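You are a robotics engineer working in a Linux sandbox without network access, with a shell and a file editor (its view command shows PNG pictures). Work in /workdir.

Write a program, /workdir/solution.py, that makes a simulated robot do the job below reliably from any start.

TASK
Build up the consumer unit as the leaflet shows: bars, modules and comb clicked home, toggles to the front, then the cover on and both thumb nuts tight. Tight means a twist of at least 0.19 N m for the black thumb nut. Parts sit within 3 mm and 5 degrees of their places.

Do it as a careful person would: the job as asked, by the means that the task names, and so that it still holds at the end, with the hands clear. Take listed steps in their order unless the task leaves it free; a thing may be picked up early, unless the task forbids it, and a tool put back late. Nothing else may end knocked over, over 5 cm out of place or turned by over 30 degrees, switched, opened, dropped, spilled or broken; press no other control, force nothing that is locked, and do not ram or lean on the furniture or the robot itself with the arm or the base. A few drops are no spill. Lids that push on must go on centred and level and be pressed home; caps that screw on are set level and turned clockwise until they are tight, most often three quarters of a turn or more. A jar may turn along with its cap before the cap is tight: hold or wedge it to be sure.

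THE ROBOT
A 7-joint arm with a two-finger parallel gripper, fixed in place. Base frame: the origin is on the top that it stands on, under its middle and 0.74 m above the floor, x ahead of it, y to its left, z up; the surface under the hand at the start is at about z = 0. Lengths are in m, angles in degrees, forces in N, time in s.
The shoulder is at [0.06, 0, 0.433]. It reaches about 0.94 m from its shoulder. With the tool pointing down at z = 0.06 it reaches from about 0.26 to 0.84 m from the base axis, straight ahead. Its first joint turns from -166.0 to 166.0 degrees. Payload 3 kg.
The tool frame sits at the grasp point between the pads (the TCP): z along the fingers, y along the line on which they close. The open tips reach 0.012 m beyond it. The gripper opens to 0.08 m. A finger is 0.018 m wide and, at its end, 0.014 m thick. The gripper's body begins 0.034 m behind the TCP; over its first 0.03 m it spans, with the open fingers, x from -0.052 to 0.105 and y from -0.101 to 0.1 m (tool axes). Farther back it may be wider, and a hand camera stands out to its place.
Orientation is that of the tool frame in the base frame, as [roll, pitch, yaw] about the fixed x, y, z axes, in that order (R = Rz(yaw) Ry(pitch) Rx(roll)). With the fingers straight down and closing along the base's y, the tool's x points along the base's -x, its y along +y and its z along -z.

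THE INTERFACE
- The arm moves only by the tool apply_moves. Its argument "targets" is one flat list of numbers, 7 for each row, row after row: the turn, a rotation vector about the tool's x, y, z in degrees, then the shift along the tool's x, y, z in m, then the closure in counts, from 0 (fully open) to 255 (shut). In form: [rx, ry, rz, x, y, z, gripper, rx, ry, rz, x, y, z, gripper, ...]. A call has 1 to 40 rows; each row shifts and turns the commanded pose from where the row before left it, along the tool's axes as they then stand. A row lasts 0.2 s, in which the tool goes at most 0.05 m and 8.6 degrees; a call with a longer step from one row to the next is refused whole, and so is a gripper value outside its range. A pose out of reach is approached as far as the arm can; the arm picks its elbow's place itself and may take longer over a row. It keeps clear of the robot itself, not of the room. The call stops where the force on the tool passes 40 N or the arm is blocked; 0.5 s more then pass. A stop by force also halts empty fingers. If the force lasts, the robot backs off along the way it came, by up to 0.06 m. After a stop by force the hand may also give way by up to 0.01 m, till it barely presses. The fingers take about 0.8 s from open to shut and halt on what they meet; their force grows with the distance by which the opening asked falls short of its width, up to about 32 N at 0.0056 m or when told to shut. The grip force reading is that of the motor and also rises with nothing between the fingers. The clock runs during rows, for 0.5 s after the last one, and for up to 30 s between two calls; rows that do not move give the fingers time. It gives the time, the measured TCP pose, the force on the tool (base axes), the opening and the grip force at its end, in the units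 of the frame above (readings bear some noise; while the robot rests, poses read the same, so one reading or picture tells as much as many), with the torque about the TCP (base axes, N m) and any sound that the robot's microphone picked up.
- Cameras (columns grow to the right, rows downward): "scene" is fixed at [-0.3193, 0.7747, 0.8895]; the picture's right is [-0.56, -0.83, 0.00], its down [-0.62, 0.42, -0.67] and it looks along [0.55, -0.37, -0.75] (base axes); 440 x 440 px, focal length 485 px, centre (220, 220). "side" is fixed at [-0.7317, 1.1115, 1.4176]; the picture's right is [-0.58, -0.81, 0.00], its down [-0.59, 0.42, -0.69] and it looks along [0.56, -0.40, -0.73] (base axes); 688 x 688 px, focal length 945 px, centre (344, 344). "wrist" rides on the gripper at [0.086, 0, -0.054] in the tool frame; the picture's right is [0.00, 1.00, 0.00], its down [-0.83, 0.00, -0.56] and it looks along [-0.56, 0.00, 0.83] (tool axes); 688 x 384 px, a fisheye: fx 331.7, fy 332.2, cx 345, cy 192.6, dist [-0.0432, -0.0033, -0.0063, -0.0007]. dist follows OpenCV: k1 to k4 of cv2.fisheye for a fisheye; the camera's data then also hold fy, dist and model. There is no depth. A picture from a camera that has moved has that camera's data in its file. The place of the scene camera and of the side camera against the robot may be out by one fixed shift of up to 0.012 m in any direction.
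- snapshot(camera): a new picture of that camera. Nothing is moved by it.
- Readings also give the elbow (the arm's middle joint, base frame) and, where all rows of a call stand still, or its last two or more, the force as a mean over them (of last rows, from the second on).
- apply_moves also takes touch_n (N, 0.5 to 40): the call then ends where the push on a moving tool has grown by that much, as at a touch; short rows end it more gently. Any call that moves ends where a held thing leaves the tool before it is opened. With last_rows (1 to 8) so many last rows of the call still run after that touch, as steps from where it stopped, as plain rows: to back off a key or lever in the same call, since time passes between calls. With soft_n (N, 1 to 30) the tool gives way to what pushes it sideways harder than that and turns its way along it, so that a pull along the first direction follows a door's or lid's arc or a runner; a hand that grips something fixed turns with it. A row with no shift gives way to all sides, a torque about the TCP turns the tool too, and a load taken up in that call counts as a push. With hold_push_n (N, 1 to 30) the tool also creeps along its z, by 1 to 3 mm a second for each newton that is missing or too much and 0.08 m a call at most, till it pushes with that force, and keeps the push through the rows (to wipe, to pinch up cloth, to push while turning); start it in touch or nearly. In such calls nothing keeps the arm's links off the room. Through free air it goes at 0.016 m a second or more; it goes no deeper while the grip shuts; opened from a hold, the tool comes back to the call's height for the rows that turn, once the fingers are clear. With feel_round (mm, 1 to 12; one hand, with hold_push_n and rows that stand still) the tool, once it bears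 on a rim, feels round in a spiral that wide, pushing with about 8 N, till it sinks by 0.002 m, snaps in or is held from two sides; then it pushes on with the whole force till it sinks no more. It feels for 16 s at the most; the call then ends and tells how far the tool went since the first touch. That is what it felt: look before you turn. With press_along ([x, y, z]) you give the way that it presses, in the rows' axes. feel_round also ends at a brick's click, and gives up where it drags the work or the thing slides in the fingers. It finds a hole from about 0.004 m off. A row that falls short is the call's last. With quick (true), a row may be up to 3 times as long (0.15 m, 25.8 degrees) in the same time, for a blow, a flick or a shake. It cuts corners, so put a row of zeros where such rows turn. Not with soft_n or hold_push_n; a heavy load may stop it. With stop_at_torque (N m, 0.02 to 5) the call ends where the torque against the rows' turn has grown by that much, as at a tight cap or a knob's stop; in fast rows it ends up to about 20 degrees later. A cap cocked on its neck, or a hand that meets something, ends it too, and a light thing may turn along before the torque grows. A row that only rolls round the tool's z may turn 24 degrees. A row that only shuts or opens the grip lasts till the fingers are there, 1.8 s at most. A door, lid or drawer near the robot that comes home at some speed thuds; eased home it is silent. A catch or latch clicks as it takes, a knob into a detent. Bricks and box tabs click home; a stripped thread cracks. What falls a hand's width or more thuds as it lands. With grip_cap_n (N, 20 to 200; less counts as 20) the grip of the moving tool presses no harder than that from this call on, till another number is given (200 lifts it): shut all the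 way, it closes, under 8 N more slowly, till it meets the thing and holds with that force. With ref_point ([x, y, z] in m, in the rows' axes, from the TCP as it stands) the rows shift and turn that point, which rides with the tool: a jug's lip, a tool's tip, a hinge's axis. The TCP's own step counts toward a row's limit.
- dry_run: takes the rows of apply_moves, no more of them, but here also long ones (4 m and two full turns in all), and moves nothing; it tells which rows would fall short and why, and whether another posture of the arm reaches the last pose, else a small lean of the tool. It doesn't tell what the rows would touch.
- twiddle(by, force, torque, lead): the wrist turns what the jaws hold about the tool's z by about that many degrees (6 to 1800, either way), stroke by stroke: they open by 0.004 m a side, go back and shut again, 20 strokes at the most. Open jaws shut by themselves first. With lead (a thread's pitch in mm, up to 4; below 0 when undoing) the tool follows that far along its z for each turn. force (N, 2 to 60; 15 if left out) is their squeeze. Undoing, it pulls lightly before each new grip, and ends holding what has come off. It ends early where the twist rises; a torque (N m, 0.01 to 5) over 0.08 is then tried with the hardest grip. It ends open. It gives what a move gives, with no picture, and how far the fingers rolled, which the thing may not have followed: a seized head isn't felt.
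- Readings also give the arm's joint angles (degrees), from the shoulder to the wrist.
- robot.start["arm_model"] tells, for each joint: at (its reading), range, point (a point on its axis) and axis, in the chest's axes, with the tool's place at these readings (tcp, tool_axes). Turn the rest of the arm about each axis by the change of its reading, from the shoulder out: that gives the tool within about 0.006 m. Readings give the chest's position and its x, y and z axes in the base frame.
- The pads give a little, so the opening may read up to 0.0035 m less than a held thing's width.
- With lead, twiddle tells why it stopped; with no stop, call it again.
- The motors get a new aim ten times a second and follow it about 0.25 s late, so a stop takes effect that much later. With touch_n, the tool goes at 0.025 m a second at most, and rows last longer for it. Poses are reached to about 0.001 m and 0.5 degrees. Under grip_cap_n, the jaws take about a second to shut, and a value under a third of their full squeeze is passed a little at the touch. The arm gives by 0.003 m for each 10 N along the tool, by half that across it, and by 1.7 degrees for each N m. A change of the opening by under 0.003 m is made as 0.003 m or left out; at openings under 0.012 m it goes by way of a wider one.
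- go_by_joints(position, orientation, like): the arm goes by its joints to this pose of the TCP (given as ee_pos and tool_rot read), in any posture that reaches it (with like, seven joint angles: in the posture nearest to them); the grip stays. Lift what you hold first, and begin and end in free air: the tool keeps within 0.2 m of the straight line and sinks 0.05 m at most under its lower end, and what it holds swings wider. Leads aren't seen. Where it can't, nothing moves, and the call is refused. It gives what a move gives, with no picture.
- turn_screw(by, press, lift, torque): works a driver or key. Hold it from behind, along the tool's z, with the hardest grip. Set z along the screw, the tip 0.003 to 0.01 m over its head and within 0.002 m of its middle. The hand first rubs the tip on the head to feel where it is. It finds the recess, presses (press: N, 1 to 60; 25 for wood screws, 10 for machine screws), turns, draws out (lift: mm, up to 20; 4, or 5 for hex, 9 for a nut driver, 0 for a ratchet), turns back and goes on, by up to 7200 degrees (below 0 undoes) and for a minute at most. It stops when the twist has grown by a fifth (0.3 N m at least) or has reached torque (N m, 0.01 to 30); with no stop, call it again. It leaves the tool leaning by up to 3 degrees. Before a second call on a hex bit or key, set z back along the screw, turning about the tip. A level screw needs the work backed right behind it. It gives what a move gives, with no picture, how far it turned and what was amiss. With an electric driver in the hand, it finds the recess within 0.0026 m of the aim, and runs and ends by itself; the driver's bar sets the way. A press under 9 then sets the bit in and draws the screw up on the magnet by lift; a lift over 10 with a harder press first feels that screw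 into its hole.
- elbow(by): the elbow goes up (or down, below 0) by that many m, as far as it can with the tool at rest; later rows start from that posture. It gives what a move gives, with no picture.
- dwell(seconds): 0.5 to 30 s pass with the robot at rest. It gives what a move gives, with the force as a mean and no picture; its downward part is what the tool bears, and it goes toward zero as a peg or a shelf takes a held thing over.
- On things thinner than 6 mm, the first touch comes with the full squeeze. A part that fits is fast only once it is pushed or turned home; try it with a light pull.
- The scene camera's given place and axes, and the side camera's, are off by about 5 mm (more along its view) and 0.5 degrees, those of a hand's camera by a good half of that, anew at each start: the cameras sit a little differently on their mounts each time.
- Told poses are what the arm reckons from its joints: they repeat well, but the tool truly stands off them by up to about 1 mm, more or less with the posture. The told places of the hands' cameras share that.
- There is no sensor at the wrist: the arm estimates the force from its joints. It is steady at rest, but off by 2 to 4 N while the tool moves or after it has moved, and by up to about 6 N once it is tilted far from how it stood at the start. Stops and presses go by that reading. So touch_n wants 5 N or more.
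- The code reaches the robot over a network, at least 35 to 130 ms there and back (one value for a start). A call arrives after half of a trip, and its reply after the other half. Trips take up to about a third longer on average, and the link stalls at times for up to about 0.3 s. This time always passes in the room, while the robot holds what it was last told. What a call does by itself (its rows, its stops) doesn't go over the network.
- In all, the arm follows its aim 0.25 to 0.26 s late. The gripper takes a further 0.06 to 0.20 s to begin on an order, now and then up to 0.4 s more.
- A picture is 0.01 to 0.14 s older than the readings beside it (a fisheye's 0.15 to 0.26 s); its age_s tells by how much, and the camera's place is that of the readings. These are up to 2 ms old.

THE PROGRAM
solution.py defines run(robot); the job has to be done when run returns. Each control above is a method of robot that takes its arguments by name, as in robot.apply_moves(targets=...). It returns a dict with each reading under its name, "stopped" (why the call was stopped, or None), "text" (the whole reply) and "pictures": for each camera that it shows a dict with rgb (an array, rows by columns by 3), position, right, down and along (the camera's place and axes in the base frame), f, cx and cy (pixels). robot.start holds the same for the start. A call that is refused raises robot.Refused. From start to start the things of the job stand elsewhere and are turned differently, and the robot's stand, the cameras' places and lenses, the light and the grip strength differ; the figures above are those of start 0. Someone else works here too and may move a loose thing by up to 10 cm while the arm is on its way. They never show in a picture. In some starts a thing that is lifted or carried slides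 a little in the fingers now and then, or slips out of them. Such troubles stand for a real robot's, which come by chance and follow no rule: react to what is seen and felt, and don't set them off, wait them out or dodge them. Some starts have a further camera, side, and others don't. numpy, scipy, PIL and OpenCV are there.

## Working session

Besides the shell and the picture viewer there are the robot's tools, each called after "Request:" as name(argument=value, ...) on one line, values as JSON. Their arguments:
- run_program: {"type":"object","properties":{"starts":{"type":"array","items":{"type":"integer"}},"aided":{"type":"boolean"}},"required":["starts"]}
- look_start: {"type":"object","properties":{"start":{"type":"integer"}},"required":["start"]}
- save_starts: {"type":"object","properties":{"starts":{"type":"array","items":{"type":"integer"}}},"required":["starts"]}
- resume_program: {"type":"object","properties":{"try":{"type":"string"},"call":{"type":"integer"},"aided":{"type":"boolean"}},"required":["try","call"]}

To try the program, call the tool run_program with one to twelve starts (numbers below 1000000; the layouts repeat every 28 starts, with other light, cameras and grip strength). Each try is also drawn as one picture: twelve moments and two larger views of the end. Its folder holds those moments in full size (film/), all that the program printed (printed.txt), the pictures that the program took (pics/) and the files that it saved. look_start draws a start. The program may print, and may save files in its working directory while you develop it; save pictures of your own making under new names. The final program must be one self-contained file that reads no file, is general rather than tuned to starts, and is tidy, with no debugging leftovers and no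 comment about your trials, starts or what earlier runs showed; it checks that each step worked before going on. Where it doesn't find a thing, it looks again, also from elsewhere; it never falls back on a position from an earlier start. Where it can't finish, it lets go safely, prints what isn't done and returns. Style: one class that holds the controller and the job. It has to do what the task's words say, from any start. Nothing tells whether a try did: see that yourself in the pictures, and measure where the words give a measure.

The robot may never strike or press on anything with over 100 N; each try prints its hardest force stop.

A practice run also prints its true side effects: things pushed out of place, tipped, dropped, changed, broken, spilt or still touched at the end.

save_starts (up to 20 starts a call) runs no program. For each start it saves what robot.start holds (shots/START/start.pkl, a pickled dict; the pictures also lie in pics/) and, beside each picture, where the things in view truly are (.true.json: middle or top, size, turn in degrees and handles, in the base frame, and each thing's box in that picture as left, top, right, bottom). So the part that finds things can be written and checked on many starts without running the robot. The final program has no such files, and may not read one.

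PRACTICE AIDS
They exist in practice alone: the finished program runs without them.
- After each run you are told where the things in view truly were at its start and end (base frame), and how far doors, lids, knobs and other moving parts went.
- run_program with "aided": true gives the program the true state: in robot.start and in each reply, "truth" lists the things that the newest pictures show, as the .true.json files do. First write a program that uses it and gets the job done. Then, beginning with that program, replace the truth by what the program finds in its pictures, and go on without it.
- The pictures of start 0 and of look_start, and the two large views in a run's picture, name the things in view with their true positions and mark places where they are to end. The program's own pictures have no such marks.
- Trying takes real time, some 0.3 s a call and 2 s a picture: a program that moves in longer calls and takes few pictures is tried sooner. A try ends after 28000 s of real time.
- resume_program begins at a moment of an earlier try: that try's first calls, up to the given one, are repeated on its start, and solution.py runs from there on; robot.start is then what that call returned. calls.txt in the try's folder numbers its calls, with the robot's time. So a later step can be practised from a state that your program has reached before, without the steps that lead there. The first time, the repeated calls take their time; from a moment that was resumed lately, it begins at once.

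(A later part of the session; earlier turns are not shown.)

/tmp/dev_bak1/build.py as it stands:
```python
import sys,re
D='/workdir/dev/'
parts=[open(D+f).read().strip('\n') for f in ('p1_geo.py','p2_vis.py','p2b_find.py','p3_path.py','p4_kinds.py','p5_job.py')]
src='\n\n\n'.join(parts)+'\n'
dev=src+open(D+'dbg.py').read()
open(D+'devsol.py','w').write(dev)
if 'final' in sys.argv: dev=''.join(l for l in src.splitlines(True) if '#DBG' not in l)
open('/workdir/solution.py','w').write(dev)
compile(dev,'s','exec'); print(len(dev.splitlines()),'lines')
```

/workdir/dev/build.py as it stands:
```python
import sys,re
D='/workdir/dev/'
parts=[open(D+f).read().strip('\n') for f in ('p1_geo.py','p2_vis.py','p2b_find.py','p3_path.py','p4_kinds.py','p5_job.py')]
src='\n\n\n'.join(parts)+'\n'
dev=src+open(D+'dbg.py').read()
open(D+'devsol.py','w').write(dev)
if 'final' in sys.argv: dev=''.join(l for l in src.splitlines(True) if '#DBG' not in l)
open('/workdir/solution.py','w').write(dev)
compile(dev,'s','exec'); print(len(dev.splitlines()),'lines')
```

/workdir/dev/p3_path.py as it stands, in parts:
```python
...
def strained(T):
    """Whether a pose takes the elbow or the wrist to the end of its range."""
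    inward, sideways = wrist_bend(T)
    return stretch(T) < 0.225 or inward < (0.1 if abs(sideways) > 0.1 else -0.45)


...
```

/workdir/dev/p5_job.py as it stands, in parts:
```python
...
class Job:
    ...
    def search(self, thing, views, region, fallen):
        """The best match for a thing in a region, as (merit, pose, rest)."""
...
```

```bash
cd /workdir; sed -i 's/else -0.45)/else -0.5)/' dev/p3_path.py; python3 dev/build.py; cat > dev/sum.py <<'E'
import sys,glob,re
for d in sorted(glob.glob(f'/workdir/runs/{sys.argv[1]}_start*')):
    L=open(d+'/notes.txt').read().splitlines(); print('##',d.split('/')[-1],'straighten',sum('straightening' in l for l in L),'dry',sum('dry:' in l for l in L),'staged',end=' ')
    print(sorted({l.split()[1] for l in L if l.startswith('  plan') and 'seat' not in l}))
    step=''
    for l in L:
        if l.startswith('=='): step=l[3:].split(')')[0][1:22]
        if re.search('SETBACK|STOPPED|REFUSED|Traceback|neighbour|pressed|thud|crack',l) or 'stopped:' in l and 'it sank' not in l: print('  ',step,'|',l.strip()[:130])
E
```

```text
1619 lines
```

Request:
run_program(starts=[28,47,34,35,38,29,39,40,41,42,43,44], aided=true)

```text
start 28: the program ran to its end; ended at 1123 s after 470 calls; force stops 0; side effects: none; picture: runs/027_start28/film.png
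truly, at the start (base frame, m): consumer unit middle [0.334, 0.3, 0.045], turned -94.0 degrees; white front cover middle [0.375, -0.052, 0.031], turned 1.0 degrees; main isolator middle [0.362, 0.546, 0.037], turned -98.0 degrees; trip module middle [0.412, 0.609, 0.037], turned -92.0 degrees; blue breaker middle [0.216, 0.532, 0.037], turned -91.0 degrees; blue breaker middle [0.141, 0.636, 0.037], turned -105.0 degrees; yellow breaker middle [0.248, 0.583, 0.037], turned -84.0 degrees; green breaker middle [0.243, 0.671, 0.037], turned -110.0 degrees; yellow breaker middle [0.167, 0.733, 0.037], turned -77.0 degrees; green breaker middle [0.424, 0.662, 0.037], turned -92.0 degrees; blank module middle [0.347, 0.751, 0.033], turned -59.0 degrees; blue neutral bar middle [0.181, 0.438, 0.013], turned -76.0 degrees; green earth bar middle [0.159, 0.312, 0.013], turned -105.0 degrees; orange busbar comb middle [0.17, 0.162, 0.02], turned -95.0 degrees; black thumb nut middle [0.296, 0.074, 0.008], turned -91.0 degrees; black thumb nut middle [0.441, 0.078, 0.008], turned -78.0 degrees
truly, at the end (base frame, m): consumer unit middle [0.332, 0.3, 0.045], turned -95.0 degrees; white front cover middle [0.333, 0.299, 0.062], turned 85.0 degrees; main isolator middle [0.34, 0.39, 0.062], turned -95.0 degrees; trip module middle [0.337, 0.35, 0.062], turned -95.0 degrees; blue breaker middle [0.335, 0.32, 0.062], turned -95.0 degrees; blue breaker middle [0.333, 0.3, 0.062], turned -95.0 degrees; yellow breaker middle [0.331, 0.28, 0.062], turned -95.0 degrees; green breaker middle [0.33, 0.26, 0.062], turned -95.0 degrees; yellow breaker middle [0.328, 0.24, 0.062], turned -95.0 degrees; green breaker middle [0.326, 0.22, 0.062], turned -95.0 degrees; blank module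 middle [0.324, 0.2, 0.058], turned -95.0 degrees; blue neutral bar middle [0.398, 0.354, 0.043], turned -95.0 degrees; green earth bar middle [0.387, 0.235, 0.043], turned 85.0 degrees; orange busbar comb middle [0.284, 0.284, 0.05], turned -95.0 degrees; black thumb nut middle [0.346, 0.449, 0.083], turned -140.0 degrees; black thumb nut middle [0.319, 0.15, 0.083], turned -111.0 degrees
The consumer unit is built up.
time 1122.8 calls 470 cpu 98

start 47: the program ran to its end; ended at 1206 s after 521 calls; force stops 1, the hardest at 40 N; side effects: none; picture: runs/027_start47/film.png
truly, at the start (base frame, m): consumer unit middle [0.325, 0.295, 0.045], turned -88.0 degrees; white front cover middle [0.339, -0.102, 0.031], turned 9.0 degrees; main isolator middle [0.353, 0.543, 0.037], turned -83.0 degrees; trip module middle [0.348, 0.619, 0.037], turned -79.0 degrees; blue breaker middle [0.108, 0.441, 0.037], turned -102.0 degrees; blue breaker middle [0.194, 0.684, 0.037], turned -92.0 degrees; yellow breaker middle [0.219, 0.559, 0.037], turned -108.0 degrees; green breaker middle [0.165, 0.622, 0.037], turned -74.0 degrees; yellow breaker middle [0.232, 0.733, 0.037], turned -71.0 degrees; green breaker middle [0.481, 0.667, 0.037], turned -112.0 degrees; blank module middle [0.394, 0.739, 0.033], turned -71.0 degrees; blue neutral bar middle [0.137, 0.357, 0.013], turned -83.0 degrees; green earth bar middle [0.182, 0.381, 0.013], turned -95.0 degrees; orange busbar comb middle [0.174, 0.209, 0.02], turned -88.0 degrees; black thumb nut middle [0.158, 0.075, 0.008], turned -120.0 degrees; black thumb nut middle [0.459, 0.073, 0.008], turned -81.0 degrees
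truly, at the end (base frame, m): consumer unit middle [0.323, 0.3, 0.045], turned -88.0 degrees; white front cover middle [0.324, 0.299, 0.062], turned 91.0 degrees; main isolator middle [0.32, 0.39, 0.062], turned -88.0 degrees; trip module middle [0.321, 0.35, 0.062], turned -88.0 degrees; blue breaker middle [0.323, 0.32, 0.062], turned -88.0 degrees; blue breaker middle [0.323, 0.3, 0.062], turned -88.0 degrees; yellow breaker middle [0.324, 0.28, 0.062], turned -88.0 degrees; green breaker middle [0.324, 0.26, 0.062], turned -88.0 degrees; yellow breaker middle [0.325, 0.24, 0.062], turned -88.0 degrees; green breaker middle [0.326, 0.22, 0.062], turned -88.0 degrees; blank module middle [0.326, 0.2, 0.058], turned -88.0 degrees; blue neutral bar middle [0.381, 0.361, 0.043], turned -88.0 degrees; green earth bar middle [0.384, 0.241, 0.043], turned -88.0 degrees; orange busbar comb middle [0.277, 0.278, 0.05], turned -88.0 degrees; black thumb nut middle [0.327, 0.15, 0.083], turned 178.0 degrees; black thumb nut middle [0.319, 0.45, 0.083], turned -101.0 degrees
The consumer unit is built up.
time 1205.8 calls 521 cpu 116

start 34: the program ran to its end; ended at 1263 s after 556 calls; force stops 0; side effects: none; picture: runs/027_start34/film.png
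truly, at the start (base frame, m): consumer unit middle [0.344, 0.306, 0.045], turned -92.0 degrees; white front cover middle [0.369, -0.106, 0.031], turned 22.0 degrees; main isolator middle [0.424, 0.543, 0.037], turned -92.0 degrees; trip module middle [0.363, 0.622, 0.037], turned -97.0 degrees; blue breaker middle [0.199, 0.523, 0.037], turned -92.0 degrees; blue breaker middle [0.214, 0.668, 0.037], turned -105.0 degrees; yellow breaker middle [0.313, 0.529, 0.037], turned -89.0 degrees; green breaker middle [0.158, 0.619, 0.037], turned -95.0 degrees; yellow breaker middle [0.175, 0.728, 0.037], turned -79.0 degrees; green breaker middle [0.425, 0.684, 0.037], turned -87.0 degrees; blank module middle [0.477, 0.749, 0.033], turned -59.0 degrees; blue neutral bar middle [0.138, 0.418, 0.013], turned -56.0 degrees; green earth bar middle [0.213, 0.346, 0.013], turned -88.0 degrees; orange busbar comb middle [0.19, 0.2, 0.02], turned -96.0 degrees; black thumb nut middle [0.319, 0.066, 0.008], turned -74.0 degrees; black thumb nut middle [0.431, 0.077, 0.008], turned -115.0 degrees
truly, at the end (base frame, m): consumer unit middle [0.343, 0.306, 0.045], turned -92.0 degrees; white front cover middle [0.344, 0.307, 0.062], turned 88.0 degrees; main isolator middle [0.346, 0.396, 0.062], turned -92.0 degrees; trip module middle [0.345, 0.356, 0.062], turned -92.0 degrees; blue breaker middle [0.344, 0.326, 0.062], turned -92.0 degrees; blue breaker middle [0.344, 0.306, 0.062], turned -92.0 degrees; yellow breaker middle [0.343, 0.286, 0.062], turned -92.0 degrees; green breaker middle [0.343, 0.266, 0.062], turned -92.0 degrees; yellow breaker middle [0.342, 0.246, 0.062], turned -92.0 degrees; green breaker middle [0.341, 0.226, 0.062], turned -92.0 degrees;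 blank module middle [0.341, 0.206, 0.058], turned -92.0 degrees; blue neutral bar middle [0.405, 0.364, 0.043], turned -92.0 degrees; green earth bar middle [0.401, 0.244, 0.043], turned -92.0 degrees; orange busbar comb middle [0.296, 0.287, 0.05], turned -92.0 degrees; black thumb nut middle [0.339, 0.156, 0.083], turned -73.0 degrees; black thumb nut middle [0.348, 0.456, 0.083], turned -119.0 degrees
Setback: the green breaker is no longer in the hand.
The consumer unit is built up.
time 1262.5 calls 556 cpu 119

start 35: the program did not end by itself; ended at 596 s after 361 calls; force stops 0; side effects: none; picture: runs/027_start35/film.png
truly, at the start (base frame, m): consumer unit middle [0.334, 0.289, 0.045], turned -94.0 degrees; white front cover middle [0.38, -0.056, 0.031], turned 0.0 degrees; main isolator middle [0.367, 0.532, 0.037], turned -88.0 degrees; trip module middle [0.431, 0.592, 0.037], turned -86.0 degrees; blue breaker middle [0.115, 0.397, 0.037], turned -67.0 degrees; blue breaker middle [0.136, 0.611, 0.037], turned -89.0 degrees; yellow breaker middle [0.233, 0.549, 0.037], turned -63.0 degrees; green breaker middle [0.287, 0.62, 0.037], turned -73.0 degrees; yellow breaker middle [0.145, 0.74, 0.037], turned -88.0 degrees; green breaker middle [0.474, 0.691, 0.037], turned -100.0 degrees; blank module middle [0.307, 0.728, 0.033], turned -89.0 degrees; blue neutral bar middle [0.199, 0.447, 0.013], turned -92.0 degrees; green earth bar middle [0.148, 0.281, 0.013], turned -86.0 degrees; orange busbar comb middle [0.172, 0.138, 0.02], turned -78.0 degrees; black thumb nut middle [0.294, 0.065, 0.008], turned -95.0 degrees; black thumb nut middle [0.448, 0.061, 0.008], turned -99.0 degrees
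truly, at the end (base frame, m): consumer unit middle [0.333, 0.289, 0.045], turned -94.0 degrees; white front cover middle [0.38, -0.056, 0.031], turned 0.0 degrees; main isolator middle [0.339, 0.379, 0.062], turned -94.0 degrees; trip module middle [0.337, 0.34, 0.062], turned -93.0 degrees; blue breaker middle [0.334, 0.289, 0.062], turned -94.0 degrees; blue breaker middle [0.335, 0.309, 0.062], turned -94.0 degrees; yellow breaker middle [0.333, 0.269, 0.062], turned -94.0 degrees; green breaker middle [0.332, 0.249, 0.062], turned -94.0 degrees; yellow breaker middle [0.33, 0.229, 0.062], turned -94.0 degrees; green breaker middle [0.329, 0.209, 0.062], turned -94.0 degrees; blank module middle [0.328, 0.189, 0.058], turned -94.0 degrees; blue neutral bar middle [0.397, 0.345, 0.043], turned -93.0 degrees; green earth bar middle [0.39, 0.226, 0.043], turned 86.0 degrees; orange busbar comb middle [0.286, 0.272, 0.05], turned -93.0 degrees; black thumb nut middle [0.294, 0.065, 0.008], turned -95.0 degrees; black thumb nut middle [0.448, 0.061, 0.008], turned -99.0 degrees

start 38: the program ran to its end; ended at 1198 s after 510 calls; force stops 0; side effects: none; picture: runs/027_start38/film.png
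truly, at the start (base frame, m): consumer unit middle [0.458, 0.091, 0.045], turned -135.0 degrees; white front cover middle [0.262, -0.244, 0.031], turned -31.0 degrees; main isolator middle [0.673, 0.225, 0.037], turned -116.0 degrees; trip module middle [0.721, 0.294, 0.037], turned -137.0 degrees; blue breaker middle [0.537, 0.345, 0.037], turned -119.0 degrees; blue breaker middle [0.662, 0.436, 0.037], turned -139.0 degrees; yellow breaker middle [0.588, 0.376, 0.037], turned -131.0 degrees; green breaker middle [0.516, 0.458, 0.037], turned -105.0 degrees; yellow breaker middle [0.615, 0.538, 0.037], turned -160.0 degrees; green breaker middle [0.774, 0.312, 0.037], turned -133.0 degrees; blank module middle [0.749, 0.434, 0.033], turned -111.0 degrees; blue neutral bar middle [0.39, 0.346, 0.013], turned -125.0 degrees; green earth bar middle [0.401, 0.28, 0.013], turned -131.0 degrees; orange busbar comb middle [0.216, 0.133, 0.02], turned -139.0 degrees; black thumb nut middle [0.181, 0.03, 0.008], turned -132.0 degrees; black thumb nut middle [0.264, -0.025, 0.008], turned -137.0 degrees
truly, at the end (base frame, m): consumer unit middle [0.457, 0.092, 0.045], turned -136.0 degrees; white front cover middle [0.457, 0.09, 0.062], turned 45.0 degrees; main isolator middle [0.521, 0.155, 0.062], turned -136.0 degrees; trip module middle [0.493, 0.127, 0.062], turned -136.0 degrees; blue breaker middle [0.471, 0.106, 0.062], turned -136.0 degrees; blue breaker middle [0.457, 0.092, 0.062], turned -136.0 degrees; yellow breaker middle [0.442, 0.078, 0.062], turned -136.0 degrees; green breaker middle [0.429, 0.064, 0.062], turned -136.0 degrees; yellow breaker middle [0.414, 0.05, 0.062], turned -136.0 degrees; green breaker middle [0.4, 0.036, 0.062], turned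 -136.0 degrees; blank module middle [0.386, 0.021, 0.058], turned -136.0 degrees; blue neutral bar middle [0.542, 0.091, 0.043], turned -136.0 degrees; green earth bar middle [0.456, 0.007, 0.043], turned -136.0 degrees; orange busbar comb middle [0.41, 0.111, 0.05], turned -136.0 degrees; black thumb nut middle [0.564, 0.197, 0.083], turned 95.0 degrees; black thumb nut middle [0.35, -0.013, 0.083], turned -46.0 degrees
Setback: the blue breaker is no longer in the hand.
Setback: the thumb nut is no longer in the hand.
The consumer unit is built up.
time 1197.9 calls 510 cpu 133

start 29: the program ran to its end; ended at 1575 s after 706 calls; force stops 0; side effects: none; picture: runs/027_start29/film.png
truly, at the start (base frame, m): consumer unit middle [0.458, -0.035, 0.045], turned -130.0 degrees; white front cover middle [0.198, -0.304, 0.031], turned -42.0 degrees; main isolator middle [0.687, 0.079, 0.037], turned -134.0 degrees; trip module middle [0.682, 0.192, 0.037], turned -131.0 degrees; blue breaker middle [0.563, 0.186, 0.037], turned -137.0 degrees; blue breaker middle [0.471, 0.299, 0.037], turned -102.0 degrees; yellow breaker middle [0.598, 0.208, 0.037], turned -136.0 degrees; green breaker middle [0.586, 0.329, 0.037], turned -139.0 degrees; yellow breaker middle [0.652, 0.389, 0.037], turned -102.0 degrees; green breaker middle [0.701, 0.247, 0.037], turned -131.0 degrees; blank module middle [0.852, 0.148, 0.033], turned -130.0 degrees; blue neutral bar middle [0.405, 0.191, 0.013], turned -131.0 degrees; green earth bar middle [0.372, 0.108, 0.013], turned -135.0 degrees; orange busbar comb middle [0.28, 0.012, 0.02], turned -149.0 degrees; black thumb nut middle [0.208, -0.116, 0.008], turned -150.0 degrees; black thumb nut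 middle [0.261, -0.173, 0.008], turned -135.0 degrees
truly, at the end (base frame, m): consumer unit middle [0.456, -0.035, 0.045], turned -130.0 degrees; white front cover middle [0.456, -0.036, 0.062], turned 50.0 degrees; main isolator middle [0.514, 0.035, 0.062], turned -130.0 degrees; trip module middle [0.488, 0.004, 0.062], turned -129.0 degrees; blue breaker middle [0.469, -0.02, 0.062], turned -130.0 degrees; blue breaker middle [0.456, -0.035, 0.062], turned -130.0 degrees; yellow breaker middle [0.443, -0.05, 0.062], turned -130.0 degrees; green breaker middle [0.43, -0.066, 0.062], turned -130.0 degrees; yellow breaker middle [0.417, -0.081, 0.062], turned -130.0 degrees; green breaker middle [0.405, -0.096, 0.062], turned -130.0 degrees; blank module middle [0.392, -0.112, 0.058], turned -130.0 degrees; blue neutral bar middle [0.54, -0.027, 0.043], turned -130.0 degrees; green earth bar middle [0.463, -0.119, 0.043], turned 50.0 degrees; orange busbar comb middle [0.407, -0.02, 0.05], turned -130.0 degrees; black thumb nut middle [0.552, 0.08, 0.083], turned 114.0 degrees; black thumb nut middle [0.359, -0.149, 0.083], turned -121.0 degrees
Setback: the neutral bar does not sit in its place.
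Setback: the earth bar is no longer in the hand.
Setback: the earth bar is no longer in the hand.
Setback: the earth bar is no longer in the hand.
Setback: the comb is no longer in the hand.
Setback: the comb is no longer in the hand.
The consumer unit is built up.
time 1574.7 calls 706 cpu 236

start 39: the program ran to its end; ended at 1210 s after 491 calls; force stops 0; side effects: none; picture: runs/027_start39/film.png
truly, at the start (base frame, m): consumer unit middle [0.466, -0.056, 0.045], turned -135.0 degrees; white front cover middle [0.221, -0.34, 0.031], turned -57.0 degrees; main isolator middle [0.709, 0.047, 0.037], turned -174.0 degrees; trip module middle [0.65, 0.155, 0.037], turned -105.0 degrees; blue breaker middle [0.584, 0.129, 0.037], turned -135.0 degrees; blue breaker middle [0.59, 0.361, 0.037], turned -119.0 degrees; yellow breaker middle [0.562, 0.228, 0.037], turned -131.0 degrees; green breaker middle [0.592, 0.274, 0.037], turned -144.0 degrees; yellow breaker middle [0.675, 0.361, 0.037], turned -138.0 degrees; green breaker middle [0.779, 0.095, 0.037], turned -109.0 degrees; blank module middle [0.782, 0.239, 0.033], turned -157.0 degrees; blue neutral bar middle [0.332, 0.118, 0.013], turned -138.0 degrees; green earth bar middle [0.406, 0.107, 0.013], turned -108.0 degrees; orange busbar comb middle [0.21, -0.001, 0.02], turned -108.0 degrees; black thumb nut middle [0.298, -0.028, 0.008], turned -134.0 degrees; black thumb nut middle [0.23, -0.13, 0.008], turned -152.0 degrees
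truly, at the end (base frame, m): consumer unit middle [0.466, -0.056, 0.045], turned -135.0 degrees; white front cover middle [0.467, -0.058, 0.062], turned 45.0 degrees; main isolator middle [0.53, 0.008, 0.062], turned -135.0 degrees; trip module middle [0.502, -0.021, 0.062], turned -135.0 degrees; blue breaker middle [0.481, -0.042, 0.062], turned -135.0 degrees; blue breaker middle [0.467, -0.057, 0.062], turned -135.0 degrees; yellow breaker middle [0.453, -0.071, 0.062], turned -135.0 degrees; green breaker middle [0.439, -0.085, 0.062], turned -135.0 degrees; yellow breaker middle [0.425, -0.099, 0.062], turned -135.0 degrees; green breaker middle [0.411, -0.112, 0.062], turned -135.0 degrees; blank module middle [0.398, -0.126, 0.058], turned -135.0 degrees; blue neutral bar middle [0.551, -0.056, 0.043], turned -135.0 degrees; green earth bar middle [0.466, -0.141, 0.043], turned -135.0 degrees; orange busbar comb middle [0.419, -0.037, 0.05], turned -135.0 degrees; black thumb nut middle [0.36, -0.162, 0.083], turned -81.0 degrees; black thumb nut middle [0.572, 0.05, 0.083], turned -159.0 degrees
Setback: the yellow breaker is no longer in the hand.
The consumer unit is built up.
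time 1210.0 calls 491 cpu 129

start 40: the program ran to its end; ended at 1178 s after 473 calls; force stops 0; side effects: none; picture: runs/027_start40/film.png
truly, at the start (base frame, m): consumer unit middle [0.466, -0.059, 0.045], turned -134.0 degrees; white front cover middle [0.232, -0.355, 0.031], turned -35.0 degrees; main isolator middle [0.693, 0.062, 0.037], turned -153.0 degrees; trip module middle [0.749, 0.131, 0.037], turned -129.0 degrees; blue breaker middle [0.597, 0.146, 0.037], turned -152.0 degrees; blue breaker middle [0.487, 0.288, 0.037], turned -160.0 degrees; yellow breaker middle [0.576, 0.23, 0.037], turned -135.0 degrees; green breaker middle [0.606, 0.29, 0.037], turned -166.0 degrees; yellow breaker middle [0.518, 0.35, 0.037], turned -133.0 degrees; green breaker middle [0.676, 0.214, 0.037], turned -116.0 degrees; blank module middle [0.677, 0.341, 0.033], turned -150.0 degrees; blue neutral bar middle [0.349, 0.188, 0.013], turned -112.0 degrees; green earth bar middle [0.396, 0.069, 0.013], turned -147.0 degrees; orange busbar comb middle [0.241, 0.076, 0.02], turned -134.0 degrees; black thumb nut middle [0.216, -0.117, 0.008], turned -125.0 degrees; black thumb nut middle [0.351, -0.279, 0.008], turned -132.0 degrees
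truly, at the end (base frame, m): consumer unit middle [0.463, -0.061, 0.045], turned -135.0 degrees; white front cover middle [0.464, -0.061, 0.062], turned 45.0 degrees; main isolator middle [0.527, 0.004, 0.062], turned -134.0 degrees; trip module middle [0.499, -0.025, 0.062], turned -134.0 degrees; blue breaker middle [0.464, -0.061, 0.062], turned -135.0 degrees; blue breaker middle [0.478, -0.047, 0.062], turned -135.0 degrees; yellow breaker middle [0.45, -0.075, 0.062], turned -135.0 degrees; green breaker middle [0.436, -0.089, 0.062], turned -135.0 degrees; yellow breaker middle [0.422, -0.104, 0.062], turned -135.0 degrees; green breaker middle [0.408, -0.118, 0.062], turned -135.0 degrees; blank module middle [0.394, -0.132, 0.058], turned -135.0 degrees; blue neutral bar middle [0.548, -0.06, 0.043], turned -134.0 degrees; green earth bar middle [0.464, -0.145, 0.043], turned -135.0 degrees; orange busbar comb middle [0.416, -0.042, 0.05], turned -135.0 degrees; black thumb nut middle [0.358, -0.167, 0.083], turned 169.0 degrees; black thumb nut middle [0.569, 0.046, 0.083], turned -134.0 degrees
The consumer unit is built up.
time 1178.2 calls 473 cpu 103

start 41: the program ran to its end; ended at 720 s after 361 calls; force stops 0; side effects: none; picture: runs/027_start41/film.png
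truly, at the start (base frame, m): consumer unit middle [0.339, 0.304, 0.045], turned -87.0 degrees; white front cover middle [0.359, -0.083, 0.031], turned 13.0 degrees; main isolator middle [0.376, 0.531, 0.037], turned -92.0 degrees; trip module middle [0.4, 0.599, 0.037], turned -92.0 degrees; blue breaker middle [0.215, 0.535, 0.037], turned -93.0 degrees; blue breaker middle [0.237, 0.671, 0.037], turned -94.0 degrees; yellow breaker middle [0.109, 0.529, 0.037], turned -114.0 degrees; green breaker middle [0.211, 0.607, 0.037], turned -94.0 degrees; yellow breaker middle [0.202, 0.734, 0.037], turned -119.0 degrees; green breaker middle [0.384, 0.666, 0.037], turned -97.0 degrees; blank module middle [0.366, 0.715, 0.033], turned -78.0 degrees; blue neutral bar middle [0.178, 0.424, 0.013], turned -52.0 degrees; green earth bar middle [0.145, 0.289, 0.013], turned -98.0 degrees; orange busbar comb middle [0.195, 0.162, 0.02], turned -91.0 degrees; black thumb nut middle [0.284, 0.078, 0.008], turned -97.0 degrees; black thumb nut middle [0.351, 0.08, 0.008], turned -54.0 degrees
truly, at the end (base frame, m): consumer unit middle [0.34, 0.304, 0.045], turned -87.0 degrees; white front cover middle [0.359, -0.083, 0.031], turned 13.0 degrees; main isolator middle [0.335, 0.395, 0.062], turned -87.0 degrees; trip module middle [0.337, 0.354, 0.062], turned -87.0 degrees; blue breaker middle [0.339, 0.324, 0.062], turned -87.0 degrees; blue breaker middle [0.34, 0.304, 0.062], turned -87.0 degrees; yellow breaker middle [0.341, 0.284, 0.062], turned -87.0 degrees; green breaker middle [0.342, 0.264, 0.062], turned -87.0 degrees; yellow breaker middle [0.343, 0.244, 0.062], turned -87.0 degrees; green breaker middle [0.344, 0.224, 0.062], turned -87.0 degrees; blank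 module middle [0.366, 0.715, 0.033], turned -78.0 degrees; blue neutral bar middle [0.397, 0.367, 0.043], turned -87.0 degrees; green earth bar middle [0.402, 0.247, 0.043], turned 93.0 degrees; orange busbar comb middle [0.195, 0.162, 0.02], turned -91.0 degrees; black thumb nut middle [0.284, 0.078, 0.008], turned -97.0 degrees; black thumb nut middle [0.351, 0.08, 0.008], turned -54.0 degrees
Setback: there is no clear way for the hand.
Setback: the hand cannot get at the blank module.
Setback: the hand cannot get at the blank module.
Setback: the hand cannot get at the blank module.
Setback: the hand cannot get at the blank module.
Setback: the hand cannot get at the blank module.
Setback: the hand cannot get at the blank module.
Stopped: the blank module could not be fitted. Not fitted: blank module, comb, cover, thumb nut, thumb nut.
time 719.7 calls 361 cpu 129

start 42: the program ran to its end; ended at 1112 s after 457 calls; force stops 0; side effects: none; picture: runs/027_start42/film.png
truly, at the start (base frame, m): consumer unit middle [0.453, -0.041, 0.045], turned -135.0 degrees; white front cover middle [0.258, -0.364, 0.031], turned -39.0 degrees; main isolator middle [0.667, 0.1, 0.037], turned -127.0 degrees; trip module middle [0.68, 0.179, 0.037], turned -131.0 degrees; blue breaker middle [0.569, 0.161, 0.037], turned -139.0 degrees; blue breaker middle [0.531, 0.343, 0.037], turned -122.0 degrees; yellow breaker middle [0.488, 0.261, 0.037], turned -121.0 degrees; green breaker middle [0.629, 0.298, 0.037], turned -157.0 degrees; yellow breaker middle [0.676, 0.349, 0.037], turned -149.0 degrees; green breaker middle [0.757, 0.207, 0.037], turned -137.0 degrees; blank module middle [0.751, 0.281, 0.033], turned -129.0 degrees; blue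 neutral bar middle [0.375, 0.209, 0.013], turned -126.0 degrees; green earth bar middle [0.437, 0.169, 0.013], turned -154.0 degrees; orange busbar comb middle [0.249, -0.008, 0.02], turned -148.0 degrees; black thumb nut middle [0.232, -0.129, 0.008], turned -132.0 degrees; black thumb nut middle [0.337, -0.25, 0.008], turned -99.0 degrees
truly, at the end (base frame, m): consumer unit middle [0.452, -0.041, 0.045], turned -135.0 degrees; white front cover middle [0.453, -0.041, 0.062], turned 45.0 degrees; main isolator middle [0.516, 0.023, 0.062], turned -135.0 degrees; trip module middle [0.488, -0.005, 0.062], turned -135.0 degrees; blue breaker middle [0.466, -0.027, 0.062], turned -135.0 degrees; blue breaker middle [0.452, -0.041, 0.062], turned -135.0 degrees; yellow breaker middle [0.438, -0.055, 0.062], turned -135.0 degrees; green breaker middle [0.424, -0.069, 0.062], turned -135.0 degrees; yellow breaker middle [0.41, -0.083, 0.062], turned -135.0 degrees; green breaker middle [0.395, -0.097, 0.062], turned -135.0 degrees; blank module middle [0.381, -0.111, 0.058], turned -135.0 degrees; blue neutral bar middle [0.537, -0.041, 0.043], turned -135.0 degrees; green earth bar middle [0.451, -0.125, 0.043], turned -135.0 degrees; orange busbar comb middle [0.405, -0.022, 0.05], turned -135.0 degrees; black thumb nut middle [0.345, -0.146, 0.083], turned 91.0 degrees; black thumb nut middle [0.558, 0.065, 0.083], turned -110.0 degrees
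The consumer unit is built up.
time 1111.6 calls 457 cpu 104

start 43: the program ran to its end; ended at 794 s after 387 calls; force stops 0; side effects: none; picture: runs/027_start43/film.png
truly, at the start (base frame, m): consumer unit middle [0.44, -0.046, 0.045], turned -136.0 degrees; white front cover middle [0.225, -0.343, 0.031], turned -43.0 degrees; main isolator middle [0.622, 0.115, 0.037], turned -112.0 degrees; trip module middle [0.751, 0.104, 0.037], turned -153.0 degrees; blue breaker middle [0.529, 0.222, 0.037], turned -132.0 degrees; blue breaker middle [0.632, 0.319, 0.037], turned -139.0 degrees; yellow breaker middle [0.546, 0.275, 0.037], turned -135.0 degrees; green breaker middle [0.66, 0.195, 0.037], turned -135.0 degrees; yellow breaker middle [0.789, 0.308, 0.037], turned -151.0 degrees; green breaker middle [0.727, 0.217, 0.037], turned -124.0 degrees; blank module middle [0.768, 0.24, 0.033], turned -131.0 degrees; blue neutral bar middle [0.285, 0.153, 0.013], turned -164.0 degrees; green earth bar middle [0.386, 0.12, 0.013], turned -155.0 degrees; orange busbar comb middle [0.205, -0.008, 0.02], turned -153.0 degrees; black thumb nut middle [0.196, -0.13, 0.008], turned -114.0 degrees; black thumb nut middle [0.324, -0.247, 0.008], turned -130.0 degrees
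truly, at the end (base frame, m): consumer unit middle [0.439, -0.046, 0.045], turned -136.0 degrees; white front cover middle [0.225, -0.343, 0.031], turned -43.0 degrees; main isolator middle [0.505, 0.017, 0.062], turned -136.0 degrees; trip module middle [0.476, -0.011, 0.062], turned -136.0 degrees; blue breaker middle [0.454, -0.032, 0.062], turned -136.0 degrees; blue breaker middle [0.44, -0.046, 0.062], turned -136.0 degrees; yellow breaker middle [0.425, -0.06, 0.062], turned -136.0 degrees; green breaker middle [0.411, -0.074, 0.062], turned -136.0 degrees; yellow breaker middle [0.458, 0.208, 0.009], turned 1.0 degrees; green breaker middle [0.727, 0.217, 0.037], turned -124.0 degrees; blank module middle [0.47, 0.304, 0.033], turned -136.0 degrees; blue neutral bar middle [0.524, -0.048, 0.043], turned -136.0 degrees; green earth bar middle [0.437, -0.13, 0.043], turned -136.0 degrees; orange busbar comb middle [0.205, -0.008, 0.02], turned -153.0 degrees; black thumb nut middle [0.196, -0.13, 0.008], turned -114.0 degrees; black thumb nut middle [0.324, -0.247, 0.008], turned -130.0 degrees
Setback: the yellow breaker is no longer in the hand.
Setback: the yellow breaker is no longer in the hand.
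Setback: the hand stopped 15 mm and 0 degrees short.
Setback: the hand cannot get at the yellow breaker.
Setback: the yellow breaker is no longer in the hand.
Setback: the yellow breaker is no longer in the hand.
Setback: the yellow breaker is no longer in the hand.
Stopped: the yellow breaker could not be fitted. Not fitted: yellow breaker, green breaker, blank module, comb, cover, thumb nut, thumb nut.
time 794.2 calls 387 cpu 180

start 44: the program ran to its end; ended at 1159 s after 499 calls; force stops 0; side effects: none; picture: runs/027_start44/film.png
truly, at the start (base frame, m): consumer unit middle [0.339, 0.29, 0.045], turned -85.0 degrees; white front cover middle [0.342, -0.059, 0.031], turned 4.0 degrees; main isolator middle [0.413, 0.539, 0.037], turned -74.0 degrees; trip module middle [0.39, 0.617, 0.037], turned -92.0 degrees; blue breaker middle [0.291, 0.529, 0.037], turned -101.0 degrees; blue breaker middle [0.118, 0.603, 0.037], turned -107.0 degrees; yellow breaker middle [0.272, 0.578, 0.037], turned -99.0 degrees; green breaker middle [0.229, 0.666, 0.037], turned -83.0 degrees; yellow breaker middle [0.174, 0.727, 0.037], turned -84.0 degrees; green breaker middle [0.372, 0.667, 0.037], turned -98.0 degrees; blank module middle [0.389, 0.751, 0.033], turned -112.0 degrees; blue neutral bar middle [0.15, 0.34, 0.013], turned -87.0 degrees; green earth bar middle [0.184, 0.325, 0.013], turned -92.0 degrees; orange busbar comb middle [0.178, 0.184, 0.02], turned -97.0 degrees; black thumb nut middle [0.254, 0.067, 0.008], turned -103.0 degrees; black thumb nut middle [0.384, 0.065, 0.008], turned -86.0 degrees
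truly, at the end (base frame, m): consumer unit middle [0.338, 0.29, 0.045], turned -85.0 degrees; white front cover middle [0.339, 0.291, 0.062], turned 95.0 degrees; main isolator middle [0.33, 0.38, 0.062], turned -85.0 degrees; trip module middle [0.334, 0.34, 0.062], turned -85.0 degrees; blue breaker middle [0.337, 0.31, 0.062], turned -85.0 degrees; blue breaker middle [0.339, 0.29, 0.062], turned -85.0 degrees; yellow breaker middle [0.341, 0.27, 0.062], turned -85.0 degrees; green breaker middle [0.343, 0.25, 0.062], turned -85.0 degrees; yellow breaker middle [0.344, 0.23, 0.062], turned -85.0 degrees; green breaker middle [0.346, 0.21, 0.062], turned -85.0 degrees; blank module middle [0.348, 0.191, 0.058], turned -85.0 degrees; blue neutral bar middle [0.393, 0.355, 0.043], turned 95.0 degrees; green earth bar middle [0.404, 0.236, 0.043], turned -85.0 degrees; orange busbar comb middle [0.294, 0.266, 0.05], turned -85.0 degrees; black thumb nut middle [0.325, 0.439, 0.083], turned -107.0 degrees; black thumb nut middle [0.352, 0.141, 0.083], turned -97.0 degrees
The consumer unit is built up.
time 1159.3 calls 499 cpu 103
```

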